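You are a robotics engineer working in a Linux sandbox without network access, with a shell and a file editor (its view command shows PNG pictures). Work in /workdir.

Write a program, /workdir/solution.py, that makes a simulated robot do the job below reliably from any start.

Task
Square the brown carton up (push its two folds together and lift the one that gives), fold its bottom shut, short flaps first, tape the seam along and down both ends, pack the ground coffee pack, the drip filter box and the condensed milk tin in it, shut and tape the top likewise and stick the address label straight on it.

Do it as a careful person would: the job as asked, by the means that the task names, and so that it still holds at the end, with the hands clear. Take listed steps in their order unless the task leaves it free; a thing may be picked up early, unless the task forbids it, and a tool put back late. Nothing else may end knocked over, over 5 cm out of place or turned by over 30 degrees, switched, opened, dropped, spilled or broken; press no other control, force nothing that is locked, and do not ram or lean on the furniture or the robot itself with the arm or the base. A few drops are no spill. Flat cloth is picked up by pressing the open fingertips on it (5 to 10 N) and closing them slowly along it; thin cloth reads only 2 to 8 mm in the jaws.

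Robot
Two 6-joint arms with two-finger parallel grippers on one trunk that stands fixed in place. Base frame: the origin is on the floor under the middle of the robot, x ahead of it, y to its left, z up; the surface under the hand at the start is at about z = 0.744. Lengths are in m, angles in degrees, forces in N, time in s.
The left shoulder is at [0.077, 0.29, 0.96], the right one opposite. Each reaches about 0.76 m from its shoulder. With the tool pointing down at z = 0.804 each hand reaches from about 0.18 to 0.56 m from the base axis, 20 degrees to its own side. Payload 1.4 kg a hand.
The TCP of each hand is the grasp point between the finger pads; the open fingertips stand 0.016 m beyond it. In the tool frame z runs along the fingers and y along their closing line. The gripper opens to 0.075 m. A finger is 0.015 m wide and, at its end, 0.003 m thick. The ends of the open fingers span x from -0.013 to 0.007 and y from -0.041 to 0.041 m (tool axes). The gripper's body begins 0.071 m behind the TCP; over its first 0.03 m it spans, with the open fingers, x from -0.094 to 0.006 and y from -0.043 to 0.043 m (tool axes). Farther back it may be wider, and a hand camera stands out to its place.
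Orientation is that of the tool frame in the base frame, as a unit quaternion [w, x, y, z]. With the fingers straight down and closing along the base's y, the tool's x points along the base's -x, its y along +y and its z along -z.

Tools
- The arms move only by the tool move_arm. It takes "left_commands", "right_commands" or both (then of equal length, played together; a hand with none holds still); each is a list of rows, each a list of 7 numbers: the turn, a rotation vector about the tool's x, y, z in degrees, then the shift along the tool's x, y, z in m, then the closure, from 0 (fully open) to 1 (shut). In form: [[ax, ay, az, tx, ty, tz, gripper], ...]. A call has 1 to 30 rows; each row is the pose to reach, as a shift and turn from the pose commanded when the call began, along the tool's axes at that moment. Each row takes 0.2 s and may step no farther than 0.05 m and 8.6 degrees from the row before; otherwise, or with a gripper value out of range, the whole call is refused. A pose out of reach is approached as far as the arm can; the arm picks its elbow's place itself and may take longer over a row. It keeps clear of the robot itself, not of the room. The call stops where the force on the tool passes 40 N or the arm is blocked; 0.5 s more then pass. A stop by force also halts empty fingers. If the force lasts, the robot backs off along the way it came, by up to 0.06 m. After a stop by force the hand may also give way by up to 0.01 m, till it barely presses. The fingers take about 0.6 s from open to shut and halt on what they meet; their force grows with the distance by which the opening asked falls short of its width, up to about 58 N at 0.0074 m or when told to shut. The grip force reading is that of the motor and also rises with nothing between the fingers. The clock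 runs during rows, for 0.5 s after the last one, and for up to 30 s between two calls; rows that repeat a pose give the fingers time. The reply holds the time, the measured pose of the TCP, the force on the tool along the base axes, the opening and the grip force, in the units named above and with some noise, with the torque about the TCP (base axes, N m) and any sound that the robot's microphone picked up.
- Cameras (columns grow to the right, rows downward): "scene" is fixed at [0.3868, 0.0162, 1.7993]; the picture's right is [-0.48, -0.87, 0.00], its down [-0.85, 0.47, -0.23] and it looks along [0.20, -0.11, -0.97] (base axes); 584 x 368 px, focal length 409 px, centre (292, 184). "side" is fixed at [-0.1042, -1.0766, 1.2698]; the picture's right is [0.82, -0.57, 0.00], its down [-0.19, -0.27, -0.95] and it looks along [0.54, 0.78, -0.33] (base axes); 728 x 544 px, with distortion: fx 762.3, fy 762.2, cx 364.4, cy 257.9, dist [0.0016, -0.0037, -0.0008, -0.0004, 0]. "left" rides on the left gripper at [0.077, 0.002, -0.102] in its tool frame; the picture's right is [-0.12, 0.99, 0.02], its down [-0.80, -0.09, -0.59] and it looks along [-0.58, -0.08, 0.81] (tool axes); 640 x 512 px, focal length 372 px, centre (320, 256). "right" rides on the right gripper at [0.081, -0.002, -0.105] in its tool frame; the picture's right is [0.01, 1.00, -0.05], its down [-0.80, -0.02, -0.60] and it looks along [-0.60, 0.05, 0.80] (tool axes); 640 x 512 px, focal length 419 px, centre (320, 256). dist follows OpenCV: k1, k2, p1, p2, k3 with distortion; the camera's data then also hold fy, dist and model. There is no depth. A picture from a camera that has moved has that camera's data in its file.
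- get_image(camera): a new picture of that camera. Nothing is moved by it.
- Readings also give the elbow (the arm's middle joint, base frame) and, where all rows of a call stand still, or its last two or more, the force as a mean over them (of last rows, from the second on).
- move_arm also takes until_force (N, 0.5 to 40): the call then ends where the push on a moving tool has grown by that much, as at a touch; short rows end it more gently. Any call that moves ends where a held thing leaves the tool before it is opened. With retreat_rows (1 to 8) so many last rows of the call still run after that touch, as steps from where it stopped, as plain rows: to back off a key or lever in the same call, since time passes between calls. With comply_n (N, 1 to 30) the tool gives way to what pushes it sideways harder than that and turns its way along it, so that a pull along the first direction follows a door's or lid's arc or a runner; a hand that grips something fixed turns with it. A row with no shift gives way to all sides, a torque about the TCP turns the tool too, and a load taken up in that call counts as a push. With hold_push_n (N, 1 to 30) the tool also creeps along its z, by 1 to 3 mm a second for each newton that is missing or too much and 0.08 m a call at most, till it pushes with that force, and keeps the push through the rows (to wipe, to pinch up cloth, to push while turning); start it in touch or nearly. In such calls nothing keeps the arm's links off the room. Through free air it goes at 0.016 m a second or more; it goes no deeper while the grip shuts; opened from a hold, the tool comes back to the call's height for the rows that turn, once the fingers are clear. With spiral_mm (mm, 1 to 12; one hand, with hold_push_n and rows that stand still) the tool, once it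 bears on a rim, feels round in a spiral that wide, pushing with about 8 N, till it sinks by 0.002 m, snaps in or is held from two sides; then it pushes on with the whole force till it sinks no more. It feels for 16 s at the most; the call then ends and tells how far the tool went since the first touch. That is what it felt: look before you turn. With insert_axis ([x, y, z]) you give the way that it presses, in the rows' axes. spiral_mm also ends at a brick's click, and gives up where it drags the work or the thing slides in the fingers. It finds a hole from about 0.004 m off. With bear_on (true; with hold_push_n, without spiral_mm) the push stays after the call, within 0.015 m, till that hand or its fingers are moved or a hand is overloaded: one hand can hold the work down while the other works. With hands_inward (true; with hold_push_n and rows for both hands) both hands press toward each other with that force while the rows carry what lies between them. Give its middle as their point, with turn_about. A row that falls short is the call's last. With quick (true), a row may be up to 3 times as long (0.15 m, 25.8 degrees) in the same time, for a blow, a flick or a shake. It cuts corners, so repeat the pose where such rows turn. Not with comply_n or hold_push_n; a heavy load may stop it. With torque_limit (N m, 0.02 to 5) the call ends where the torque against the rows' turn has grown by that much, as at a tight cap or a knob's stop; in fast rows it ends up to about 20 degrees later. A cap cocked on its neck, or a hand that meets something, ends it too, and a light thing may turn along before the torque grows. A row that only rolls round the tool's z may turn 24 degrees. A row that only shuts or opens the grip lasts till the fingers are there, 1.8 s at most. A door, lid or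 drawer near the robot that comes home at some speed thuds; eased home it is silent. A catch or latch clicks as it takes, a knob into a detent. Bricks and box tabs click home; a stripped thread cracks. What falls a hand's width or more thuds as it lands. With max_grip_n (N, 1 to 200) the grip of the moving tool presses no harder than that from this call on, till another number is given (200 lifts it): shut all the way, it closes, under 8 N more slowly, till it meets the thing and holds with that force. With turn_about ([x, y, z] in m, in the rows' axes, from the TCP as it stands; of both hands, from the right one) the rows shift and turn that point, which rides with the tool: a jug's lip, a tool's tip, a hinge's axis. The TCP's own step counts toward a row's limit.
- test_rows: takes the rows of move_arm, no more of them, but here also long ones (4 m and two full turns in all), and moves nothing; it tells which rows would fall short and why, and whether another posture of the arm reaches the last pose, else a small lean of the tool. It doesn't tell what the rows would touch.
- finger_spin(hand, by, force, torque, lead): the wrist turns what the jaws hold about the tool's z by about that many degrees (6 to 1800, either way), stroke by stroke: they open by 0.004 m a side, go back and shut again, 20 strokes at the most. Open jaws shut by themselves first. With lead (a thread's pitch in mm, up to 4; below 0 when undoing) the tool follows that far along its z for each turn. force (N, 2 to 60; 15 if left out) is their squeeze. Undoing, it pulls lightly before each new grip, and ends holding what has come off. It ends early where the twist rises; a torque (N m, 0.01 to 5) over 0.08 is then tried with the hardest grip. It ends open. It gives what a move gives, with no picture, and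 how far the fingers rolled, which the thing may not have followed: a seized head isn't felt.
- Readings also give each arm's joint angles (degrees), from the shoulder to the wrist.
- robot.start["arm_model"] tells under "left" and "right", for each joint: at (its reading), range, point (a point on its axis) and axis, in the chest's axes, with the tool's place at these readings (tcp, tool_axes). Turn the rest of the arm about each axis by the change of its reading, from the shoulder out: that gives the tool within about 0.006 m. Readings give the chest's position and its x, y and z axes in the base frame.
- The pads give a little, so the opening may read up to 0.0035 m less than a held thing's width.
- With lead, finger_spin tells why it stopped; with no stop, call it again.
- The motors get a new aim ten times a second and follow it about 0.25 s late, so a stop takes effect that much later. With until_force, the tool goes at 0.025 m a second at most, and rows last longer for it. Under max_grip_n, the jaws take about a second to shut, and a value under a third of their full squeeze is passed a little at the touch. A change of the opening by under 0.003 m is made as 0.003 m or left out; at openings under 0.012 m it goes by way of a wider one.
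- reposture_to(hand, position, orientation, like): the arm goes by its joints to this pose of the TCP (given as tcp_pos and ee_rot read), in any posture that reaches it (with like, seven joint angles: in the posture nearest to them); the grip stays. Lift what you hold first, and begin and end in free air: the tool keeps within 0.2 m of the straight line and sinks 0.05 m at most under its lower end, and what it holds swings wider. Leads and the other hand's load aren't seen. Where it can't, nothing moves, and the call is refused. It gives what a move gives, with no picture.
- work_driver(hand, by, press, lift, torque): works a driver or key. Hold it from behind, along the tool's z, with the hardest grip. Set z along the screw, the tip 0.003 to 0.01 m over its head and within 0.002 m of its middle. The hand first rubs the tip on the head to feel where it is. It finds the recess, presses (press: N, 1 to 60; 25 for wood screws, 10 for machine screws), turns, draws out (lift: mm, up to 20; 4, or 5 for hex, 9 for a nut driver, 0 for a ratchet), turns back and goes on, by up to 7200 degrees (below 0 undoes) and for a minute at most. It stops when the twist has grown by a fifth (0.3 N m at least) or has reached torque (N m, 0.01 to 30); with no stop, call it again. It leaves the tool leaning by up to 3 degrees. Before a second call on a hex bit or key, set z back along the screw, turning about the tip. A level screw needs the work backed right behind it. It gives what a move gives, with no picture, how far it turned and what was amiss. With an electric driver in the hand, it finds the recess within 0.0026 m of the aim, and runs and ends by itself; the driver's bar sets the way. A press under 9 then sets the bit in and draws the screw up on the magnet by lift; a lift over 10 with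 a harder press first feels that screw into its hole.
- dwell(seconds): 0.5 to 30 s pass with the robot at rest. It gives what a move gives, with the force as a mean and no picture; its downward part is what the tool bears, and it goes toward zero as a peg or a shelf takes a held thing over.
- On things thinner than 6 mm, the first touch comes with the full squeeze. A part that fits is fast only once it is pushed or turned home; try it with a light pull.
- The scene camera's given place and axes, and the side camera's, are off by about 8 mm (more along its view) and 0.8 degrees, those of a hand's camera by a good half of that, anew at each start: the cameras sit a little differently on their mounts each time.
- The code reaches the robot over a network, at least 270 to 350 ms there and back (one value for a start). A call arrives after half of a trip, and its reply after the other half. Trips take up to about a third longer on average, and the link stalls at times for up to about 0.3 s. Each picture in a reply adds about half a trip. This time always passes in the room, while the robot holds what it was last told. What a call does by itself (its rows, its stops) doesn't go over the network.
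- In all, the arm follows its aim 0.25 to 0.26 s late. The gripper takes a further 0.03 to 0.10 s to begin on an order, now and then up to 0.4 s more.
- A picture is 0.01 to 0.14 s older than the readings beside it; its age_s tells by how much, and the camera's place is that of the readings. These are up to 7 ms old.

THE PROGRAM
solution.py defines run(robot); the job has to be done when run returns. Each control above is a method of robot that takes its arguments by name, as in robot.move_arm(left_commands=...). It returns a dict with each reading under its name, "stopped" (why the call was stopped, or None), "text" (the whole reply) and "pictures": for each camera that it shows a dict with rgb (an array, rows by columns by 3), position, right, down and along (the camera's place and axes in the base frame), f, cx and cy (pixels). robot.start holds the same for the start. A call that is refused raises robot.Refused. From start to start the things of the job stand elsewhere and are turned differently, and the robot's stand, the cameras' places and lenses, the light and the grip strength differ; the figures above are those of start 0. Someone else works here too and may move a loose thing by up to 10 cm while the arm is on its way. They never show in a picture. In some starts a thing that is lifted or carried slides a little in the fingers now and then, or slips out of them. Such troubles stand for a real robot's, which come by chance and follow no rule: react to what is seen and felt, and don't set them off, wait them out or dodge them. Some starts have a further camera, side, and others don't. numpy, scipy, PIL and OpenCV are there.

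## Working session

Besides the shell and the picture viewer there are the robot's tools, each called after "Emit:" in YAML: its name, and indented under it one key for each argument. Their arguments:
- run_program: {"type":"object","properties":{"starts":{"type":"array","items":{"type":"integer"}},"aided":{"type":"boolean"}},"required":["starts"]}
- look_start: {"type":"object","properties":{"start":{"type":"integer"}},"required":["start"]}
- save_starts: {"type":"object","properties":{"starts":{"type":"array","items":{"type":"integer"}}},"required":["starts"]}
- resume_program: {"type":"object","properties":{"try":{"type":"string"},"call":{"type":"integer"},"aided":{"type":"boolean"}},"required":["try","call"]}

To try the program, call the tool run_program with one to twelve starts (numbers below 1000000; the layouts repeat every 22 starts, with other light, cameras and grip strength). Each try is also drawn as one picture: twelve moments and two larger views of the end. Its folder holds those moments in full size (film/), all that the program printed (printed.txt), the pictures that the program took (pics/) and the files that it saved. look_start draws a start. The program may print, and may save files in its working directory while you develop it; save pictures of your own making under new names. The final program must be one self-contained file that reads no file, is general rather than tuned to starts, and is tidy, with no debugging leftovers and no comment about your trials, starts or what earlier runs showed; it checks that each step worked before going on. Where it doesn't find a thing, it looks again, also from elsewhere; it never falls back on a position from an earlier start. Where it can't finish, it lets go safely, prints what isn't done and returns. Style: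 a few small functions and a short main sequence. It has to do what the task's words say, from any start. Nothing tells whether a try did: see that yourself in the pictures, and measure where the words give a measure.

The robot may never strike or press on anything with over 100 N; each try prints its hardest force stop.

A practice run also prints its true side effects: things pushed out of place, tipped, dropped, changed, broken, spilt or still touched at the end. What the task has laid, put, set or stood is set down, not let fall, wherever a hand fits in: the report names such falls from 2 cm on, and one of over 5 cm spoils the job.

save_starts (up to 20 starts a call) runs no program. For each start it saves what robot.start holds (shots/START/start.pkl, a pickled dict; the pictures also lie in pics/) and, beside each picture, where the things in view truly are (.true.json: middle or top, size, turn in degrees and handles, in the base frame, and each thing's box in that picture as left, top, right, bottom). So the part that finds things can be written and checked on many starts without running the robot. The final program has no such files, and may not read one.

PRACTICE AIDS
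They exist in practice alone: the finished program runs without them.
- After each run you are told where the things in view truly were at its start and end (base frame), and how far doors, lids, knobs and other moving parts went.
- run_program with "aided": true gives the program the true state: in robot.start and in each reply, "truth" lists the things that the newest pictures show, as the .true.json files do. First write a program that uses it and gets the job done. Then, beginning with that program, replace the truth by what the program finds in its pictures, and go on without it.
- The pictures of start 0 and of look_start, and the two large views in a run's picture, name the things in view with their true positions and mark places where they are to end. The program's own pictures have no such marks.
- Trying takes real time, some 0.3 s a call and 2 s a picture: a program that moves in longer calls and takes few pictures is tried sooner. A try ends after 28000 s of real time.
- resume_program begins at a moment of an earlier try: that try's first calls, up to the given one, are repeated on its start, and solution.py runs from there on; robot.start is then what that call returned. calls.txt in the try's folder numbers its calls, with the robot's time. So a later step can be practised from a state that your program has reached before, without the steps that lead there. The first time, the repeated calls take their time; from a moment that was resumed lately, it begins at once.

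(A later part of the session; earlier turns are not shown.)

```bash
cd /workdir; cat src/a_geometry.py src/b_arm.py src/c_pictures.py
```

```text
"""Erects a flat carton, tapes its bottom, packs it, tapes its top and labels it."""
from collections import namedtuple
from contextlib import suppress
from itertools import cycle

import cv2
import numpy as np
from scipy import ndimage
from scipy.optimize import least_squares, minimize
from scipy.spatial.transform import Rotation

# ---------------------------------------------------------------- geometry

X, Y, Z = np.eye(3)
DOWN = np.diag([-1.0, 1.0, -1.0])


class Failed(Exception):
    """A step could not be done."""


class Stopped(Failed):
    """A move or a grip did not go as planned; the step may be tried again."""


def expect(condition, trouble):
    if not condition:
        raise Stopped(trouble)


def unit(v):
    return np.asarray(v, float) / np.linalg.norm(v)


def turn(vector):
    """Rotation matrix of a rotation vector in degrees."""
    return cv2.Rodrigues(np.radians(np.asarray(vector, float)))[0]


def turn_of(matrix):
    """Rotation vector, in degrees, of a rotation matrix."""
    return Rotation.from_matrix(matrix).as_rotvec(degrees=True)


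def heading(v):
    return np.degrees(np.arctan2(v[1], v[0]))


def wrap(angle, period=360):
    return (angle + period / 2) % period - period / 2


def axes(z, x):
    """Orientation with the given z axis and its x axis as near to x as can be."""
    z = unit(z)
    x = unit(x - z * (z @ x))
    return np.stack([x, np.cross(z, x), z], 1)


class Pose:
    """A rigid placement; `@` chains placements, a call maps points."""

    def __init__(self, p=(0, 0, 0), R=np.eye(3)):
        self.p, self.R = np.array(p, float), np.array(R, float)

    def __matmul__(self, other):
        return Pose(self(other.p), self.R @ other.R)

    def __call__(self, points):
        return np.asarray(points, float) @ self.R.T + self.p

    def __add__(self, shift):
        return Pose(self.p + shift, self.R)

    def __sub__(self, shift):
        return Pose(self.p - shift, self.R)

    def inverse(self):
        return Pose(-self.p @ self.R, self.R.T)

    def toward(self, other, share):
        return Pose(self.p + share * (other.p - self.p), self.R @ turn(share * turn_of(self.R.T @ other.R)))

    def distance(self, other):
        """Metres and degrees between two poses."""
        return np.linalg.norm(other.p - self.p), np.linalg.norm(turn_of(self.R.T @ other.R))

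    def nudged(self, x):
        """Shifted by x[:3] millimetres and turned by x[3:] degrees along its own axes."""
        return self @ Pose(x[:3] / 1000, turn(x[3:6]))


def level(x, y, z, yaw):
    return Pose((x, y, z), turn(yaw * Z))


def placing(local, point, R):
    """The pose with orientation R that puts its own point `local` on `point`."""
    return Pose(point - R @ local, R)


def box_corners(x, y, z):
    return np.array([(a, b, c) for a in x for b in y for c in z], float)


def filled(corners, count):
    """Points along all lines between these corners."""
    return np.linspace(corners[:, None], corners, count).reshape(-1, 3)


# ---------------------------------------------------------------- arms

JOINT_LOW = np.array([-148, -88, 18, -88, 2, -118])
JOINT_HIGH = np.array([173, 118, 175, 88, 178, 118])
UPPER_ARM, FOREARM, WRIST = 0.264, np.array([0.245, 0, 0.06]), 0.074
HAND = np.array([0.044, 0, 0.1663])
STIFFNESS = np.array([160, 220, 190, 17, 15, 10])
FRICTION = np.array([0.08, 0.2, 0.2, 0.6, 0.8, 0.85])
OPENING, TIP = 0.075, 0.016
OPEN, SHUT = 0.0, 1.0


class Arm:
    """One arm. Poses are true ones: `error` maps them to and from what the motors read."""

    load = (0.0, np.zeros(3))  # weight of what is held, and its place in the tool's frame
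    origin = None  # where it took what it holds
    busy = False  # whether it holds the carton shut
    wanted = lead = np.zeros(6)  # the last joint angles asked for, and how far they were led against friction

    def __init__(self, robot, side):
        self.robot, self.side = robot, side
        self.sign = 1 if side == "right" else -1
        self.shoulder = np.array([0.06, -0.3 * self.sign, 0.96])
        self.error = np.zeros(17)  # joint offsets 6, sag 2, shift 3, camera mount 6
        self.note(robot.start)
        self.command = self.aim = self.reading
        self.home = self.joints(self.reading)
        self.grip = OPEN
        self.mount = self.reading.inverse() @ Picture(robot.start["pictures"][side]).pose

    def note(self, reply):
        w, *xyz = reply[self.side + "_ee_rot"]
        self.reading = Pose(reply[self.side + "_tcp_pos"], Rotation.from_quat([*xyz, w]).as_matrix())
        self.force = np.array(reply[self.side + "_wrist_force"])
        self.posture = reply.get(self.side + "_joint angles")
        self.gap = reply[self.side + "_finger_gap"]

    def chain(self, q):
        """Tool pose, joint places and joint axes at joint angles q."""
        s = self.sign
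        R = turn(s * q[0] * Z)
        across, shoulder = R[:, 1], self.shoulder + 0.02 * R[:, 0]
        R = R @ turn(q[1] * Y)
        elbow = shoulder + UPPER_ARM * R[:, 2]
        R = R @ turn((q[2] - 90) * Y)
        pitch = elbow + R @ FOREARM
        R = R @ turn(q[3] * Y)
        wrist, yaw_axis = pitch + WRIST * R[:, 0], -s * R[:, 2]
        R = R @ turn(s * (90 - q[4]) * Z) @ turn(s * q[5] * X) @ turn(90 * Y)
        return (Pose(wrist + R @ HAND, R), np.array([self.shoulder, shoulder, elbow, pitch, wrist, wrist]),
                np.array([s * Z, across, across, across, yaw_axis, s * R[:, 2]]))

    def joints(self, pose):
        """Joint angles for a tool pose; beyond reach they leave their ranges."""
        wrist = pose(-HAND) - self.shoulder
        swing = heading(wrist)
        M = turn(-swing * Z) @ pose.R @ turn(-90 * Y)
        pitch = np.arctan2(-M[2, 0], M[0, 0])
        out, up = np.hypot(*wrist[:2]) - 0.02 - WRIST * np.cos(pitch), wrist[2] + WRIST * np.sin(pitch)
        fore = np.linalg.norm(FOREARM)
        cosine = (out ** 2 + up ** 2 - UPPER_ARM ** 2 - fore ** 2) / (2 * UPPER_ARM * fore)
        bend = np.arccos(np.clip(cosine, -1, 1)) - max(cosine - 1, 0)
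        lean = np.arctan2(out, up) - np.arctan2(fore * np.sin(bend), UPPER_ARM + fore * np.cos(bend))
        elbow = bend + np.arctan2(FOREARM[2], FOREARM[0])
        return np.degrees([np.radians(self.sign * swing), lean, elbow, pitch + np.pi / 2 - lean - elbow,
                           np.pi / 2 - self.sign * np.arcsin(np.clip(M[1, 0], -1, 1)),
                           self.sign * np.arctan2(-M[1, 2], M[1, 1])])

    def true_pose(self, q):
        """Where the tool is when the motors read q."""
        pose, places, directions = self.chain(q)
        centres = np.array([(places[1] + places[2]) / 2, (places[2] + places[3]) / 2,
                            places[4] - 0.05 * self.sign * directions[4], places[4] + 0.066 * pose.R[:, 2]])
        borne = np.triu(np.ones((4, 4))) * [14.4, 9.6, 4.6, 8.8]
        levers = borne @ centres - borne.sum(1)[:, None] * places[1:5]
        torques = levers[:, 0] * directions[1:5, 1] - levers[:, 1] * directions[1:5, 0]
        bent = q + self.error[:6] + np.r_[0, self.error[6:8].repeat(2) * torques, 0]
        shift = self.error[8:11] / 1000
        jacobian = np.r_[np.cross(directions, pose.p - places).T, directions.T]
        effort = np.degrees(np.linalg.norm(np.linalg.solve(jacobian + 1e-9 * np.eye(6), np.r_[shift, 0, 0, 0])))
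        return self.chain(bent)[0] + shift * (14 / max(effort, 14)) ** 2

    def solve(self, pose):
        """Motor angles that bring the tool to a true pose."""
        wanted = self.joints(pose)
        q = wanted
        for _ in range(4):
            q = np.clip(q, JOINT_LOW - 3, JOINT_HIGH + 3)
            q = q + wanted - self.joints(self.true_pose(q))
        return q

    def margin(self, *poses):
        """Degrees left, over these poses, to the nearest joint limit or to a stretched elbow."""
        q = np.array([self.joints(pose - self.error[8:11] / 1000) for pose in poses]) - self.error[:6]
        return min((q - JOINT_LOW).min(), (JOINT_HIGH - q).min(), q[:, 2].min() - 28)

    def eased(self, pose):
        """The pose, leant away from the shoulder as far as is needed to reach it."""
        hinge = np.cross(unit((pose.p - self.shoulder) * [1, 1, 0]), Z)
        return max((Pose(pose.p, turn(lean * hinge) @ pose.R) for lean in range(0, 50, 3)),
                   key=lambda leant: min(self.margin(leant), 6))

    @property
    def pose(self):
        return self.true_pose(self.joints(self.reading))

    def swing(self, q, count=5):
        """Poses along a straight line in joint space from the present aim to q."""
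        start = self.joints(self.command)
        return [self.true_pose(start + (q - start) * (k + 1) / count) for k in range(count)]

    def facing(self, point):
        """Joint angles, with the hand drawn back, at which its camera sees a point."""
        off = point - self.shoulder
        slope = np.degrees(np.arctan2(np.hypot(*off[:2]) - 0.05, 0.21 - off[2]))
        swing = np.clip(self.sign * heading(off), -70 if self.sign > 0 else 2, 45)
        return np.array([swing, -32, 106, np.clip(126 - slope, 55, 84), 90, 0])

    def camera_pose(self, picture):
        """True pose of the hand camera that took this picture."""
        q = self.joints(picture.told @ self.mount.inverse())
        return (self.true_pose(q) @ self.mount).nudged(self.error[11:])

    def look(self):
        picture = Picture(self.robot.get_image(camera=self.side)["pictures"][self.side])
        picture.pose = self.camera_pose(picture)
        return picture

    def go(self, *steps, **options):
        return move({self: steps}, **options)

    def fly(self, pose, *steps, **options):
        return fly({self: (pose, *steps)}, **options)

    def bend(self, q, force, point):
        """Degrees that the soft joints have to be led by to press with a force at a point of the tool."""
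        pose, places, directions = self.chain(q)
        return np.degrees(np.cross(directions, pose(point) - places) @ force / STIFFNESS)

    def pressing(self, pose, force, point=TIP * Z):
        """The aim that presses with this force when the tool is held at `pose`."""
        q = self.joints(pose)
        return self.chain(q + self.bend(q, force, point))[0]

    def order(self, pose):
        """The pose to command next for a true one, the load and the joints' friction allowed for."""
        q = np.clip(self.solve(pose), JOINT_LOW, JOINT_HIGH)
        self.wanted, self.lead = q, np.clip(self.lead + 2 * (q - self.wanted), -FRICTION, FRICTION)
        weight, point = self.load
        return self.chain(np.clip(q + self.lead + self.bend(q, weight * Z, point), JOINT_LOW, JOINT_HIGH))[0]

    def resync(self):
        """In free air: makes the robot's commanded pose agree with ours again after stops have shifted it."""
        off = self.joints(self.reading) - self.wanted
        if (np.abs(off) > 0.5 + 1.3 * FRICTION + 0.1 * self.load[0]).any():
            *xyz, w = Rotation.from_matrix(self.command.R).as_quat().tolist()
            with suppress(self.robot.Refused):
                self.note(self.robot.reposture_to(hand=self.side, position=self.command.p.tolist(),
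                                                  orientation=[w, *xyz], like=self.posture))

    def settle(self, pose):
        """Goes to a pose in free air and returns the shift that makes up for the joints falling short of it."""
        shift = np.zeros(3)
        for _ in range(3):
            self.go(pose + shift, self.grip)
            short = pose.p - self.pose.p
            if not 0.002 < np.linalg.norm(short) < 0.02:
                break
            shift += 0.7 * short
        return shift


def plan_rows(ways, speed, spin):
    """Splits the arms' steps (poses, or closures of the grip) into rows of equal number."""
    now = {arm: (arm.aim, arm.grip) for arm in ways}
    rows = []
    for index in range(max(map(len, ways.values()))):
        goal, count = dict(now), 1
        for arm, steps in ways.items():
            step = steps[index] if index < len(steps) else now[arm][0]
            if isinstance(step, Pose):
                goal[arm] = (step, now[arm][1])
                metres, degrees = now[arm][0].distance(step)
                count = max(count, int(np.ceil(max(metres / speed, degrees / spin) / 0.2 - 1e-6)))
            else:
                goal[arm] = (now[arm][0], step)
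        rows += [{arm: (now[arm][0].toward(goal[arm][0], (k + 1) / count), goal[arm][1]) for arm in ways}
                 for k in range(count)]
        now = goal
    return rows


def move(ways, speed=0.18, spin=36, **options):
    """Moves arms through their steps together; returns what the robot told of it."""
    rows, told = plan_rows(ways, speed, spin), ""
    for first in range(0, len(rows), 30):
        batch, commands, ends = rows[first:first + 30], {}, {}
        for arm in ways:
            commands[arm.side + "_commands"], ends[arm] = [], arm.command
            for row in batch:
                wanted = arm.order(row[arm][0])
                metres, degrees = ends[arm].distance(wanted)
                ends[arm] = ends[arm].toward(wanted, 1 / max(1, metres / 0.049, degrees / 8.4))
                step = arm.command.inverse() @ ends[arm]
                commands[arm.side + "_commands"].append(np.r_[turn_of(step.R), step.p, row[arm][1]].tolist())
        reply = arm.robot.move_arm(**commands, **options)
        short = "out of reach" in reply["text"]
        for arm in arm.pair:
            arm.note(reply)
            if arm in ways:
                arm.command, (arm.aim, arm.grip) = ends[arm], batch[-1][arm]
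            if reply["stopped"] or short and arm in ways:
                arm.command, arm.aim = arm.reading, arm.pose
            if arm in ways and "left the tool" in reply["text"]:
                arm.origin, arm.load = None, Arm.load
        expect(not reply["stopped"] and not short, reply["stopped"] or "a pose was out of reach")
        told += reply["text"]
    return told


def fly(ways, **options):
    """Like move, but each arm goes to its first pose, in free air, by the shortest way of its joints."""
    move({arm: [*arm.swing(arm.solve(steps[0]))[:-1], *steps] for arm, steps in ways.items()}, **options)
    for arm in ways:
        arm.resync()


# ---------------------------------------------------------------- pictures

class Picture:
    """A picture with its camera: `told` is the pose in its data, `pose` the corrected one."""

    def __init__(self, data):
        self.rgb = cv2.GaussianBlur(np.float32(data["rgb"]), (0, 0), 0.8) + 4
        R = Rotation.from_matrix(np.stack([data["right"], data["down"], data["along"]], 1)).as_matrix()
        self.told = self.pose = Pose(data["position"], R)
        self.f, self.centre = data["f"], np.array([data["cx"], data["cy"]]) - 0.5
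        self.hidden = np.zeros(self.rgb.shape[:2], np.uint8)
        self.shades = np.log(self.rgb) @ np.float32([[1, -0.5, 0], [0, 1, 1], [-1, -0.5, 0]])  # warm, lime, light

    def project(self, points, pose=None):
        seen = (pose or self.pose).inverse()(points)
        return seen[..., :2] / np.maximum(seen[..., 2:], 0.02) * self.f + self.centre

    def rays(self, pixels):
        """Directions, in the camera's axes, through these pixels."""
        flat = (np.asarray(pixels) - self.centre) / self.f
        return np.concatenate([flat, np.ones_like(flat[..., :1])], -1)

    def sample(self, image, points):
        """The image's values where it shows a grid of points; nan outside the picture."""
        pixels = np.float32(self.project(points))
        return cv2.remap(np.float32(image), pixels[..., 0], pixels[..., 1], cv2.INTER_LINEAR, borderValue=[np.nan] * 3)

    def cover(self, solids, grow=0):
        """Mask of what convex solids, each given by its corners, cover in the picture."""
        mask = np.zeros(self.rgb.shape[:2], np.uint8)
        for corners in solids:
            points = filled(corners, 9)
            points = points[self.pose.inverse()(points)[:, 2] > 0.02]
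            if len(points):
                cv2.fillConvexPoly(mask, cv2.convexHull(np.int32(self.project(points).round())), 1)
        return cv2.dilate(mask, np.ones((2 * grow + 1,) * 2))

    def tints(self):
        """Warmth (red over blue) and greenness of each pixel, against the grey of the room."""
        warm, lime, _ = self.shades.transpose(2, 0, 1)
        grey = warm < np.percentile(warm, 10) + 0.25
        return warm - np.median(warm[grey]), lime - np.median(lime[grey])

    def cardness(self):
        """High on brown card, low on grey; nan on strong colours and behind the arms."""
        warm, lime = self.tints()
        vivid = np.uint8((warm > 0.95) | (lime > 0.2) | (lime < -0.12))
        vivid = cv2.dilate(cv2.morphologyEx(vivid, cv2.MORPH_OPEN, np.ones((5, 5))), np.ones((7, 7)))
        return np.where(vivid | self.hidden, np.nan, self.rgb[..., 0] * (1 - np.exp(-warm)))


def find_edges(picture, image, points, along, outward, reach):
    """Pixels within `reach` of a model's edge points where the image falls most steeply outward."""
    at = picture.project(points)
    tangent = picture.project(points + 1e-3 * along) - at
    normal = np.c_[tangent[:, 1], -tangent[:, 0]] / np.linalg.norm(tangent, axis=1)[:, None]
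    normal *= np.sign((normal * (picture.project(points + 1e-3 * outward) - at)).sum(1))[:, None]
    steps = np.arange(-reach, reach + 0.1, 0.5)
    lines = at[:, None] + normal[:, None] * steps[:, None]
    values = ndimage.map_coordinates(image, [lines[..., 1], lines[..., 0]], order=1, cval=np.nan)
    fall = np.nan_to_num(values[:, :-2] - values[:, 2:])
    best = np.clip(fall.argmax(1), 1, fall.shape[1] - 2)
    before, peak, after = (fall[np.arange(len(at)), best + k] for k in (-1, 0, 1))
    found = (peak > 3) & (before > 0) & (after > 0) & (peak >= np.maximum(before, after))
    offset = steps[best + 1] + 0.25 * (before - after) / np.minimum(before - 2 * peak + after, -1e-6)
    return found, (at + normal * offset[:, None])[found], normal[found]


def hand_solids(pose, gap):
    """The fingers, body and camera of a hand as convex solids."""
    half = gap / 2
    finger = np.r_[box_corners((-0.013, 0.007), (half, half + 0.004), (TIP,)),
                   box_corners((-0.075, 0.007), (half, half + 0.034), (-0.071,))]
    return [pose(part) for part in (finger, finger * [1, -1, 1],
                                    box_corners((-0.094, 0.007), (-0.05, 0.05), (-0.071, -0.1)),
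                                    box_corners((-0.08, -0.008), (-0.036, 0.036), (-0.1, -0.2)),
                                    box_corners((-0.02, 0.08), (-0.009, 0.009), (-0.11, -0.132)),
                                    box_corners((0.07, 0.105), (-0.016, 0.016), (-0.098, -0.135)))]


def arm_solids(arm):
    _, places, directions = arm.chain(arm.joints(arm.pose))
    places[5] -= 0.075 * arm.sign * directions[4]  # the wrist's motor stands out
    cube = box_corners(*[(-0.04, 0.04)] * 3)
    return hand_solids(arm.pose, arm.gap) + [np.r_[a + cube, b + cube] for a, b in zip(places[1:], places[2:])]


def arm_beads(arm, pose):
    """Points along the middle of the forearm, the wrist and the hand's body."""
    _, places, directions = arm.chain(arm.joints(pose))
    return np.r_[np.linspace(places[2], places[3], 5), [places[4], places[4] - 0.075 * arm.sign * directions[4]],
                 pose([(-0.044, 0, -0.08), (0.066, 0, -0.117)])]


def ground_grid(z, step=0.003):
    """Points of the level plane at height z over the whole workplace."""
    x, y = np.meshgrid(np.arange(0.0, 0.95, step), np.arange(-0.9, 0.55, step), indexing="ij")
    return np.stack([x, y, np.full_like(x, z)], -1)
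```

```bash
cd /workdir; cat src/d_calibrate.py src/e_things.py src/f_cell.py
```

```text
# ---------------------------------------------------------------- calibration on the flat carton

FLAT_MIDDLE = np.array([0.0755, 0, 0.0127])


def flat_outline():
    """Points on the flat carton's upper edges, the ways along and out of them; the slots come last.

    The frame lies on the table under the middle of the lower long wall, x toward the fold that lifts.
    """
    edges = [((-0.111, -0.045), (-0.111, 0.045), -X, 8), ((0.262, -0.048), (0.262, 0.048), X, 8)]
    for s in (1, -1):
        edges += [((-0.107, s * 0.1232), (0.037, s * 0.1232), s * Y, 14),
                  ((0.043, s * 0.1267), (0.258, s * 0.1267), s * Y, 20),
                  ((-0.1071, s * 0.05), (-0.1071, s * 0.123), -X, 8), ((0.2581, s * 0.053), (0.2581, s * 0.126), X, 8)]
    edges += [((x, s * 0.056), (x, s * 0.123), out, 6) for s in (1, -1) for x, out in ((0.0374, X), (0.0429, -X))]
    flat = np.concatenate([np.linspace(a, b, count + 2)[1:-1] for a, b, _, count in edges])
    outward = np.concatenate([[out] * count for _, _, out, count in edges])
    return np.c_[flat, np.interp(flat[:, 0], [-0.11, 0.04], [0.0075, 0.0127])], np.cross(outward, Z), outward


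def match_flat(picture, carton, reaches, leeway):
    """Fits the camera's pose to the flat carton; returns the matched points, pixels and normals."""
    points, along, outward = flat_outline()
    image, start, x = picture.cardness(), picture.pose, np.zeros(6)
    for reach in reaches:
        use = slice(None if reach * np.linalg.norm(start.p - carton.p) / picture.f < 0.004 else -24)
        found, pixels, normals = find_edges(picture, image, carton(points[use]), along[use] @ carton.R.T,
                                            outward[use] @ carton.R.T, reach)
        model = points[use][found]

        def misfit(x):
            return np.r_[((picture.project(carton(model), start.nudged(x)) - pixels) * normals).sum(1),
                         x / np.repeat(leeway, 3) * reach / 6]

        fit = least_squares(misfit, x, loss="cauchy", f_scale=reach / 5, max_nfev=20)
        x, picture.pose = fit.x, start.nudged(fit.x)
    good = np.abs(fit.fun[:-6]) < 1.2
    return model[good], pixels[good], normals[good]


def find_flat(picture, table):
    """Rough pose of the flat carton in the scene picture."""
    step = 0.003
    grid = ground_grid(table + FLAT_MIDDLE[2], step)
    warm, lime = picture.tints()
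    card = np.where(picture.hidden, 0, np.where((np.abs(warm - 0.58) < 0.25) & (np.abs(lime - 0.03) < 0.11), 1, -1))
    card = np.nan_to_num(picture.sample(card, grid))
    u, v = np.mgrid[-85:86, -85:86] * step
    best = (-np.inf,)
    for yaw in range(-180, 0, 4):
        along, across = np.abs(np.stack([u, v], -1) @ turn(yaw * Z)[:2, :2]).transpose(2, 0, 1)
        beyond = np.maximum(along - 0.183, across - 0.125)
        kernel = np.float32(beyond < 0) - ((beyond >= 0) & (beyond < 0.02))
        score = cv2.filter2D(card, -1, kernel / np.abs(kernel).sum(), borderType=cv2.BORDER_CONSTANT)
        best = max(best, (score.max(), yaw, *grid.reshape(-1, 3)[score.argmax(), :2]))
    if best[0] < 0.35:
        raise Failed("the flat carton was not found")

    def slot_darkness(pose):
        x, y = np.meshgrid(np.arange(0.022, 0.058, 0.002), np.r_[-0.11:-0.06:0.005, 0.06:0.11:0.005])
        shade = picture.sample(np.where(picture.hidden, np.nan, picture.rgb[..., 0]),
                               pose(np.stack([x, y, 0 * x + FLAT_MIDDLE[2]], -1)))
        return np.nansum(np.median(shade, 1) - shade.min(1))

    _, yaw, x, y = best
    return max((level(x, y, table, yaw + half) @ Pose(-FLAT_MIDDLE * X) for half in (0, 180)), key=slot_darkness)


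def carton_seen(picture, guess, reaches, leeway):
    """Pose of the flat carton as this picture's camera has it, and the matches behind it."""
    camera = picture.pose
    matches = match_flat(picture, guess, reaches, leeway)
    seen, picture.pose = camera @ picture.pose.inverse() @ guess, camera
    middle = seen(FLAT_MIDDLE)
    return level(*middle, heading(seen.R[:, 0])) @ Pose(-FLAT_MIDDLE), matches


def viewpoints(arm, carton, count):
    """Joint angles, as unlike as can be, from which the hand camera sees the flat carton."""
    random, middle, found = np.random.default_rng(0), carton(FLAT_MIDDLE), []
    for _ in range(4000):
        R = turn(random.uniform(-100, 100) * Z) @ turn(random.uniform(-55, 35) * Y) @ turn(random.uniform(-40, 40) * X) @ DOWN
        pose = Pose(middle - R @ (unit([-0.55, 0, 0.83]) * random.uniform(0.33, 0.42) + arm.mount.p), R)
        q, parts = arm.joints(pose), pose([[0, 0, 0], [0.1, 0, -0.12], [-0.09, 0, -0.08], [-0.045, 0, -0.2]])
        if (min((q - JOINT_LOW).min(), (JOINT_HIGH - q).min()) > 12 and 30 < q[4] < 150 and q[2] > 55
                and parts[:, 2].min() > middle[2] + 0.14 and parts[:, 0].min() > 0.2 and parts[:, 1].max() < 0.28
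                and ((parts - middle)[:, :2] @ unit(middle[:2])).max() < 0.08):
            found.append(q)
    found = np.array(found)
    chosen = [found[np.abs(found - found.mean(0)).sum(1).argmin()]]
    while len(chosen) < count:
        apart = np.linalg.norm((found[:, None] - np.array(chosen)) * [1, 1, 1, 1, 1, 0.6], axis=2).min(1)
        chosen.append(found[apart.argmax()])
    return sorted(chosen, key=lambda q: q[5])


FINGER_ENDS = np.array([[0.0055, -0.0392, TIP], [0.0055, 0.0392, TIP]])


def find_fingertips(arm, pictures):
    """Pixels of the open fingers' ends: the one place that never shows card."""
    card = np.max([picture.rgb[..., 0] - picture.rgb[..., 2] for picture in pictures], 0)
    tips = []
    for end, root in zip(*(pictures[0].project(FINGER_ENDS + shift, arm.mount) for shift in (0 * Z, -0.01 * Z))):
        patch = cv2.resize(cv2.getRectSubPix(card, (91, 91), tuple(end)), None, fx=4, fy=4)
        low, high = np.percentile(patch, [3, 70])
        labels, _ = ndimage.label(patch < (low + high) / 2)
        finger = np.argwhere(labels == np.bincount(labels[labels > 0]).argmax())[:, ::-1]
        forward = finger @ unit(end - root)
        tips.append(end + (finger[forward > forward.max() - 8].mean(0) + 0.5) / 4 - 45.5)
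    return np.array(tips)


def fit_errors(arms, views, tips, scene, carton):
    """Fits both arms' errors, the scene camera's and the carton's pose to all matched pictures."""
    spread = np.array([1.2, 1.2, 1.2, 4, 3, 3, 0.2, 0.6, 25, 25, 25, 3, 3, 8, 0.5, 0.5, 0.5])
    usual = np.eye(17)[7]

    def off(picture, camera, placed, model, pixels, normals):
        return 0.25 * ((picture.project(placed(model), camera) - pixels) * normals).sum(1)

    def misfit(x):
        placed = carton.nudged(np.r_[x[:3], 0, 0, x[3]])
        parts = [off(scene[0], scene[0].told.nudged(x[4:10]), placed, *scene[1]) * 4,
                 x[4:10] / [5, 5, 12, 0.6, 0.6, 0.6]]
        for arm, error in zip(arms, x[10:].reshape(2, -1)):
            arm.error = error
            parts += [off(picture, arm.camera_pose(picture), placed, *matches) for picture, matches in views[arm]]
            parts += [(error - usual) / spread, (arm.true_pose(arm.home).p - arm.chain(arm.home)[0].p) / 0.008,
                      2 * (views[arm][0][0].project(FINGER_ENDS, arm.mount.nudged(error[11:])) - tips[arm]).ravel()]
        return np.concatenate(parts)

    fit = least_squares(misfit, np.zeros(44), x_scale="jac", max_nfev=6)
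    fit = least_squares(misfit, fit.x, x_scale="jac", loss="soft_l1", max_nfev=12)
    if np.median(np.abs(misfit(fit.x))) > 0.6:
        raise Failed("the cameras and arms could not be matched up")
    return carton.nudged(np.r_[fit.x[:3], 0, 0, fit.x[3]]), fit.x[4:10]


def tone_of(pictures, carton):
    """What a camera makes of the table's warmth and the flat carton's greenness, and how light they are."""
    grid = carton(np.mgrid[-0.18:0.33:0.01, -0.19:0.2:0.01, 0.01:1].T[0])
    shades = np.concatenate([picture.sample(np.where(picture.hidden[..., None], np.nan, picture.shades), grid)
                             for picture in pictures]).reshape(-1, 3)
    split = np.nanpercentile(shades[:, 0], [15, 85]).mean()
    table, card = np.median(shades[shades[:, 0] < split], 0), np.median(shades[shades[:, 0] > split], 0)
    return np.float32([table[0], card[1], max(table[2], card[2])])


# ---------------------------------------------------------------- things and the room between them

class Thing:
    """A box, or an upright cylinder, about the origin of its pose."""

    def __init__(self, pose, size, is_round=False):
        self.pose, self.half, self.is_round = pose, np.array(size) / 2, is_round

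    def at(self, frame):
        return Thing(frame @ self.pose, 2 * self.half, self.is_round)

    def foot(self):
        """Points all over its underside."""
        x, y = (np.linspace(-half, half, int(half / 0.016) + 2) for half in self.half[:2])
        return self.pose(np.stack(np.meshgrid(x, y, -self.half[2]), -1).reshape(-1, 3))

    def distances(self, points):
        off = np.abs(self.pose.inverse()(points))
        if self.is_round:
            off = np.linalg.norm(off[..., :2], axis=-1, keepdims=True) * X + off * Z
        return np.linalg.norm(np.maximum(off - self.half, 0), axis=-1)


def clearance(points, things, each=False):
    distances = np.min([thing.distances(points) for thing in things], 0)
    return distances if each else distances.min()


FLAP, LONG, SHORT = 0.076, 0.179, 0.105  # a flap; the height of the carton's opening with its other end open, and shut
# Besides looks: the grip in N, the place along the carton, and the hand's lean along it and toward a long wall.
Goods = namedtuple("Goods", "colour size grip place along across")
GOODS = {"ground coffee pack": Goods("brown", (0.115, 0.054, 0.046), 15, 0.005, 0, 16),
         "drip filter box": Goods("yellow", (0.059, 0.059, 0.066), 10, -0.056, 15, -15),
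         "condensed milk tin": Goods("blue", (0.057, 0.057, 0.06), 25, 0.005, 0, -15)}
TRUNK = Thing(Pose((0, 0, 0.88)), (0.3, 0.84, 0.06))
GUN = Thing(Pose((-0.141, 0.05, 0)), (0.307, 0.125, 0.058))
FEEDER = Thing(Pose((0, 0.014, -0.0375)), (0.12, 0.142, 0.075))
LEAFLET = Thing(Pose((0.067, 0, 0.132), turn(27 * Y)), (0.03, 0.45, 0.33))
FLAT = Thing(Pose((0.0755, 0, 0.0065)), (0.373, 0.254, 0.013))
HAND_POINTS = np.concatenate([filled(part, 7) for part in hand_solids(Pose(), OPENING)])
HAND_POINTS = HAND_POINTS[np.unique(HAND_POINTS // 0.012, axis=0, return_index=True)[1]]


# ---------------------------------------------------------------- the workplace

MAP_STEP = 0.006
PARK = {"left": np.array([2, -35, 100, 80, 90, 0.0]), "right": np.array([-20, -35, 100, 80, 90, 0.0])}


class Cell:
    """The robot and what it knows of its workplace."""

    def __init__(self, robot):
        self.robot = robot
        self.arms = self.left, self.right = Arm(robot, "left"), Arm(robot, "right")
        self.left.pair = self.right.pair = self.arms
        self.scene_error = np.zeros(6)
        self.table = 0.74
        self.carton = None
        self.tones = {}  # by camera
        self.things = {}  # what stands on the table, by name
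        self.fixtures = [TRUNK]  # what the arms themselves have to keep clear of
        self.edge = self.free = None  # the table's front edge, and the distance to what else lies on it
        self.stations = {}  # where the carton and the gun are to be, by step
        self.slant = {"front": 0, "back": 0}  # how far the long flaps lean in when let go

    @property
    def idle(self):
        return [arm for arm in self.arms if not arm.busy]

    def park(self, *arms):
        move({arm: arm.swing(PARK[arm.side]) for arm in arms or self.arms})
        for arm in arms or self.arms:
            arm.resync()

    def look(self, arm=None):
        """A picture from an arm's camera, or else from the scene camera, with the arms masked."""
        if arm:
            picture = arm.look()
            solids = arm_solids(arm)[:3] + arm_solids(self.left if arm is self.right else self.right)
        else:
            picture = Picture(self.robot.get_image(camera="scene")["pictures"]["scene"])
            picture.pose = picture.told.nudged(self.scene_error)
            solids = arm_solids(self.left) + arm_solids(self.right)
        picture.hidden = picture.cover([*solids, TRUNK.pose(box_corners(*np.outer(TRUNK.half, (-1, 1))))], 3)
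        picture.shades -= self.tones.get(arm, 0)
        return picture

    def survey(self, point):
        """Pictures of a place from the scene camera and from the idle hands, drawn back."""
        move({arm: [*arm.swing(arm.facing(point)), OPEN] for arm in self.idle})
        return [self.look(arm) for arm in (None, *self.idle)]

    def room(self, points):
        """How far points are from the loose things that are no part of the job."""
        cells = np.moveaxis((points - ground_grid(0, 1)[0, 0])[..., :2] / MAP_STEP, -1, 0)
        return ndimage.map_coordinates(self.free, cells, order=1)

    def inboard(self, points):
        """How far points are inside the table's front edge."""
        return self.edge.inverse()(points)[..., 0]

    def obstacles(self, *but):
        return self.fixtures + [thing for name, thing in self.things.items() if name not in but]


def calibrate(cell):
    """Finds the flat carton and, with it as a target, the errors of the arms and cameras."""
    cell.park()
    scene = cell.look()
    carton = find_flat(scene, cell.table)
    scene_matches = match_flat(scene, carton, (6, 4, 3), (15, 1))
    views, tips = {}, {}
    for arm in cell.arms:
        pictures = []
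        for q in [arm.facing(carton.p), *viewpoints(arm, carton, 9), arm.facing(carton.p + 0.2 * arm.sign * -Y)]:
            with suppress(Stopped):
                arm.go(*arm.swing(q), OPEN, OPEN)
            pictures.append(cell.look(arm))
        cell.park(arm)
        tips[arm] = find_fingertips(arm, pictures)
        for picture in pictures:
            picture.hidden = cv2.dilate(picture.hidden, np.ones((31, 31)))
        matched = [(picture, match_flat(picture, carton, (70, 45, 25, 12, 6, 4, 3), (20, 4))) for picture in pictures]
        views[arm] = [view for view in matched if len(view[1][0]) > 45]
        if len(views[arm]) < 4:
            raise Failed("the hand cameras did not make out the carton")
    cell.carton, cell.scene_error = fit_errors(cell.arms, views, tips, (scene, scene_matches), carton)
    cell.table = cell.carton.p[2]
    cell.tones = {arm: tone_of([picture for picture, _ in views[arm]], cell.carton) for arm in cell.arms}
    cell.tones[None] = tone_of([scene], cell.carton)
    cell.things["carton"] = FLAT.at(cell.carton)


def front_edge(pictures, middle):
    """The line, as a pose with x inward, along which the dark floor gives way to the lighter, bluer table."""
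    tabletops = [np.where((np.abs(picture.shades[..., 0]) > 0.25) | (picture.hidden > 0), np.nan,
                          picture.shades[..., 2].clip(-0.6, 0.2) - 2 * picture.shades[..., 0]) for picture in pictures]
    grid, best = np.mgrid[-0.36:-0.05:0.005, -0.6:0.6:0.01, 0:1].T[0], (-np.inf,)
    for yaw in range(-60, 61):
        frame = level(*middle, yaw)
        views = np.concatenate([picture.sample(top, frame(grid)) for picture, top in zip(pictures, tabletops)])
        steps = np.nansum((views[:, 4:] - views[:, :-4]).clip(-0.3, 0.3), 0)
        best = max(best, (steps.max(), yaw, grid[0, steps.argmax() + 3, 0]))
    return level(*middle, best[1]) @ Pose(best[2] * X)


def map_table(cell):
    """Finds the table's front edge, the standing leaflet and the loose things that have to be kept clear of."""
    grid = ground_grid(cell.table, MAP_STEP)
    pictures = cell.survey(np.array([0.35, -0.6, cell.table])) + cell.survey(np.array([0.45, 0.13, cell.table]))[1:]
    views = [picture.sample(np.where(picture.hidden[..., None], np.nan, picture.shades), grid) for picture in pictures]
    warm, lime, _ = np.where(np.isnan(views[0]), views[2], views[0]).transpose(2, 0, 1)
    coloured = (grid[..., 1] < -0.4) & ((warm > 0.6) & (lime > 0.12) | (warm < -0.22))
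    cell.free = ndimage.distance_transform_edt(~ndimage.binary_opening(coloured, np.ones((4, 4)))) * MAP_STEP
    cell.edge = front_edge(pictures, cell.carton(FLAT_MIDDLE * X))
    leaflet, _, quality = match(pictures, leaflet_shape, [[cell.edge @ place for place in places((0.3, 0.55, 0.05), (-0.4, 0.4, 0.05), 0, (0, 1))]])
    SEEN("leaflet", leaflet @ Pose(0.0965 * X), (), quality)
    if quality > 0.2:
        cell.fixtures.append(LEAFLET.at(leaflet))
```

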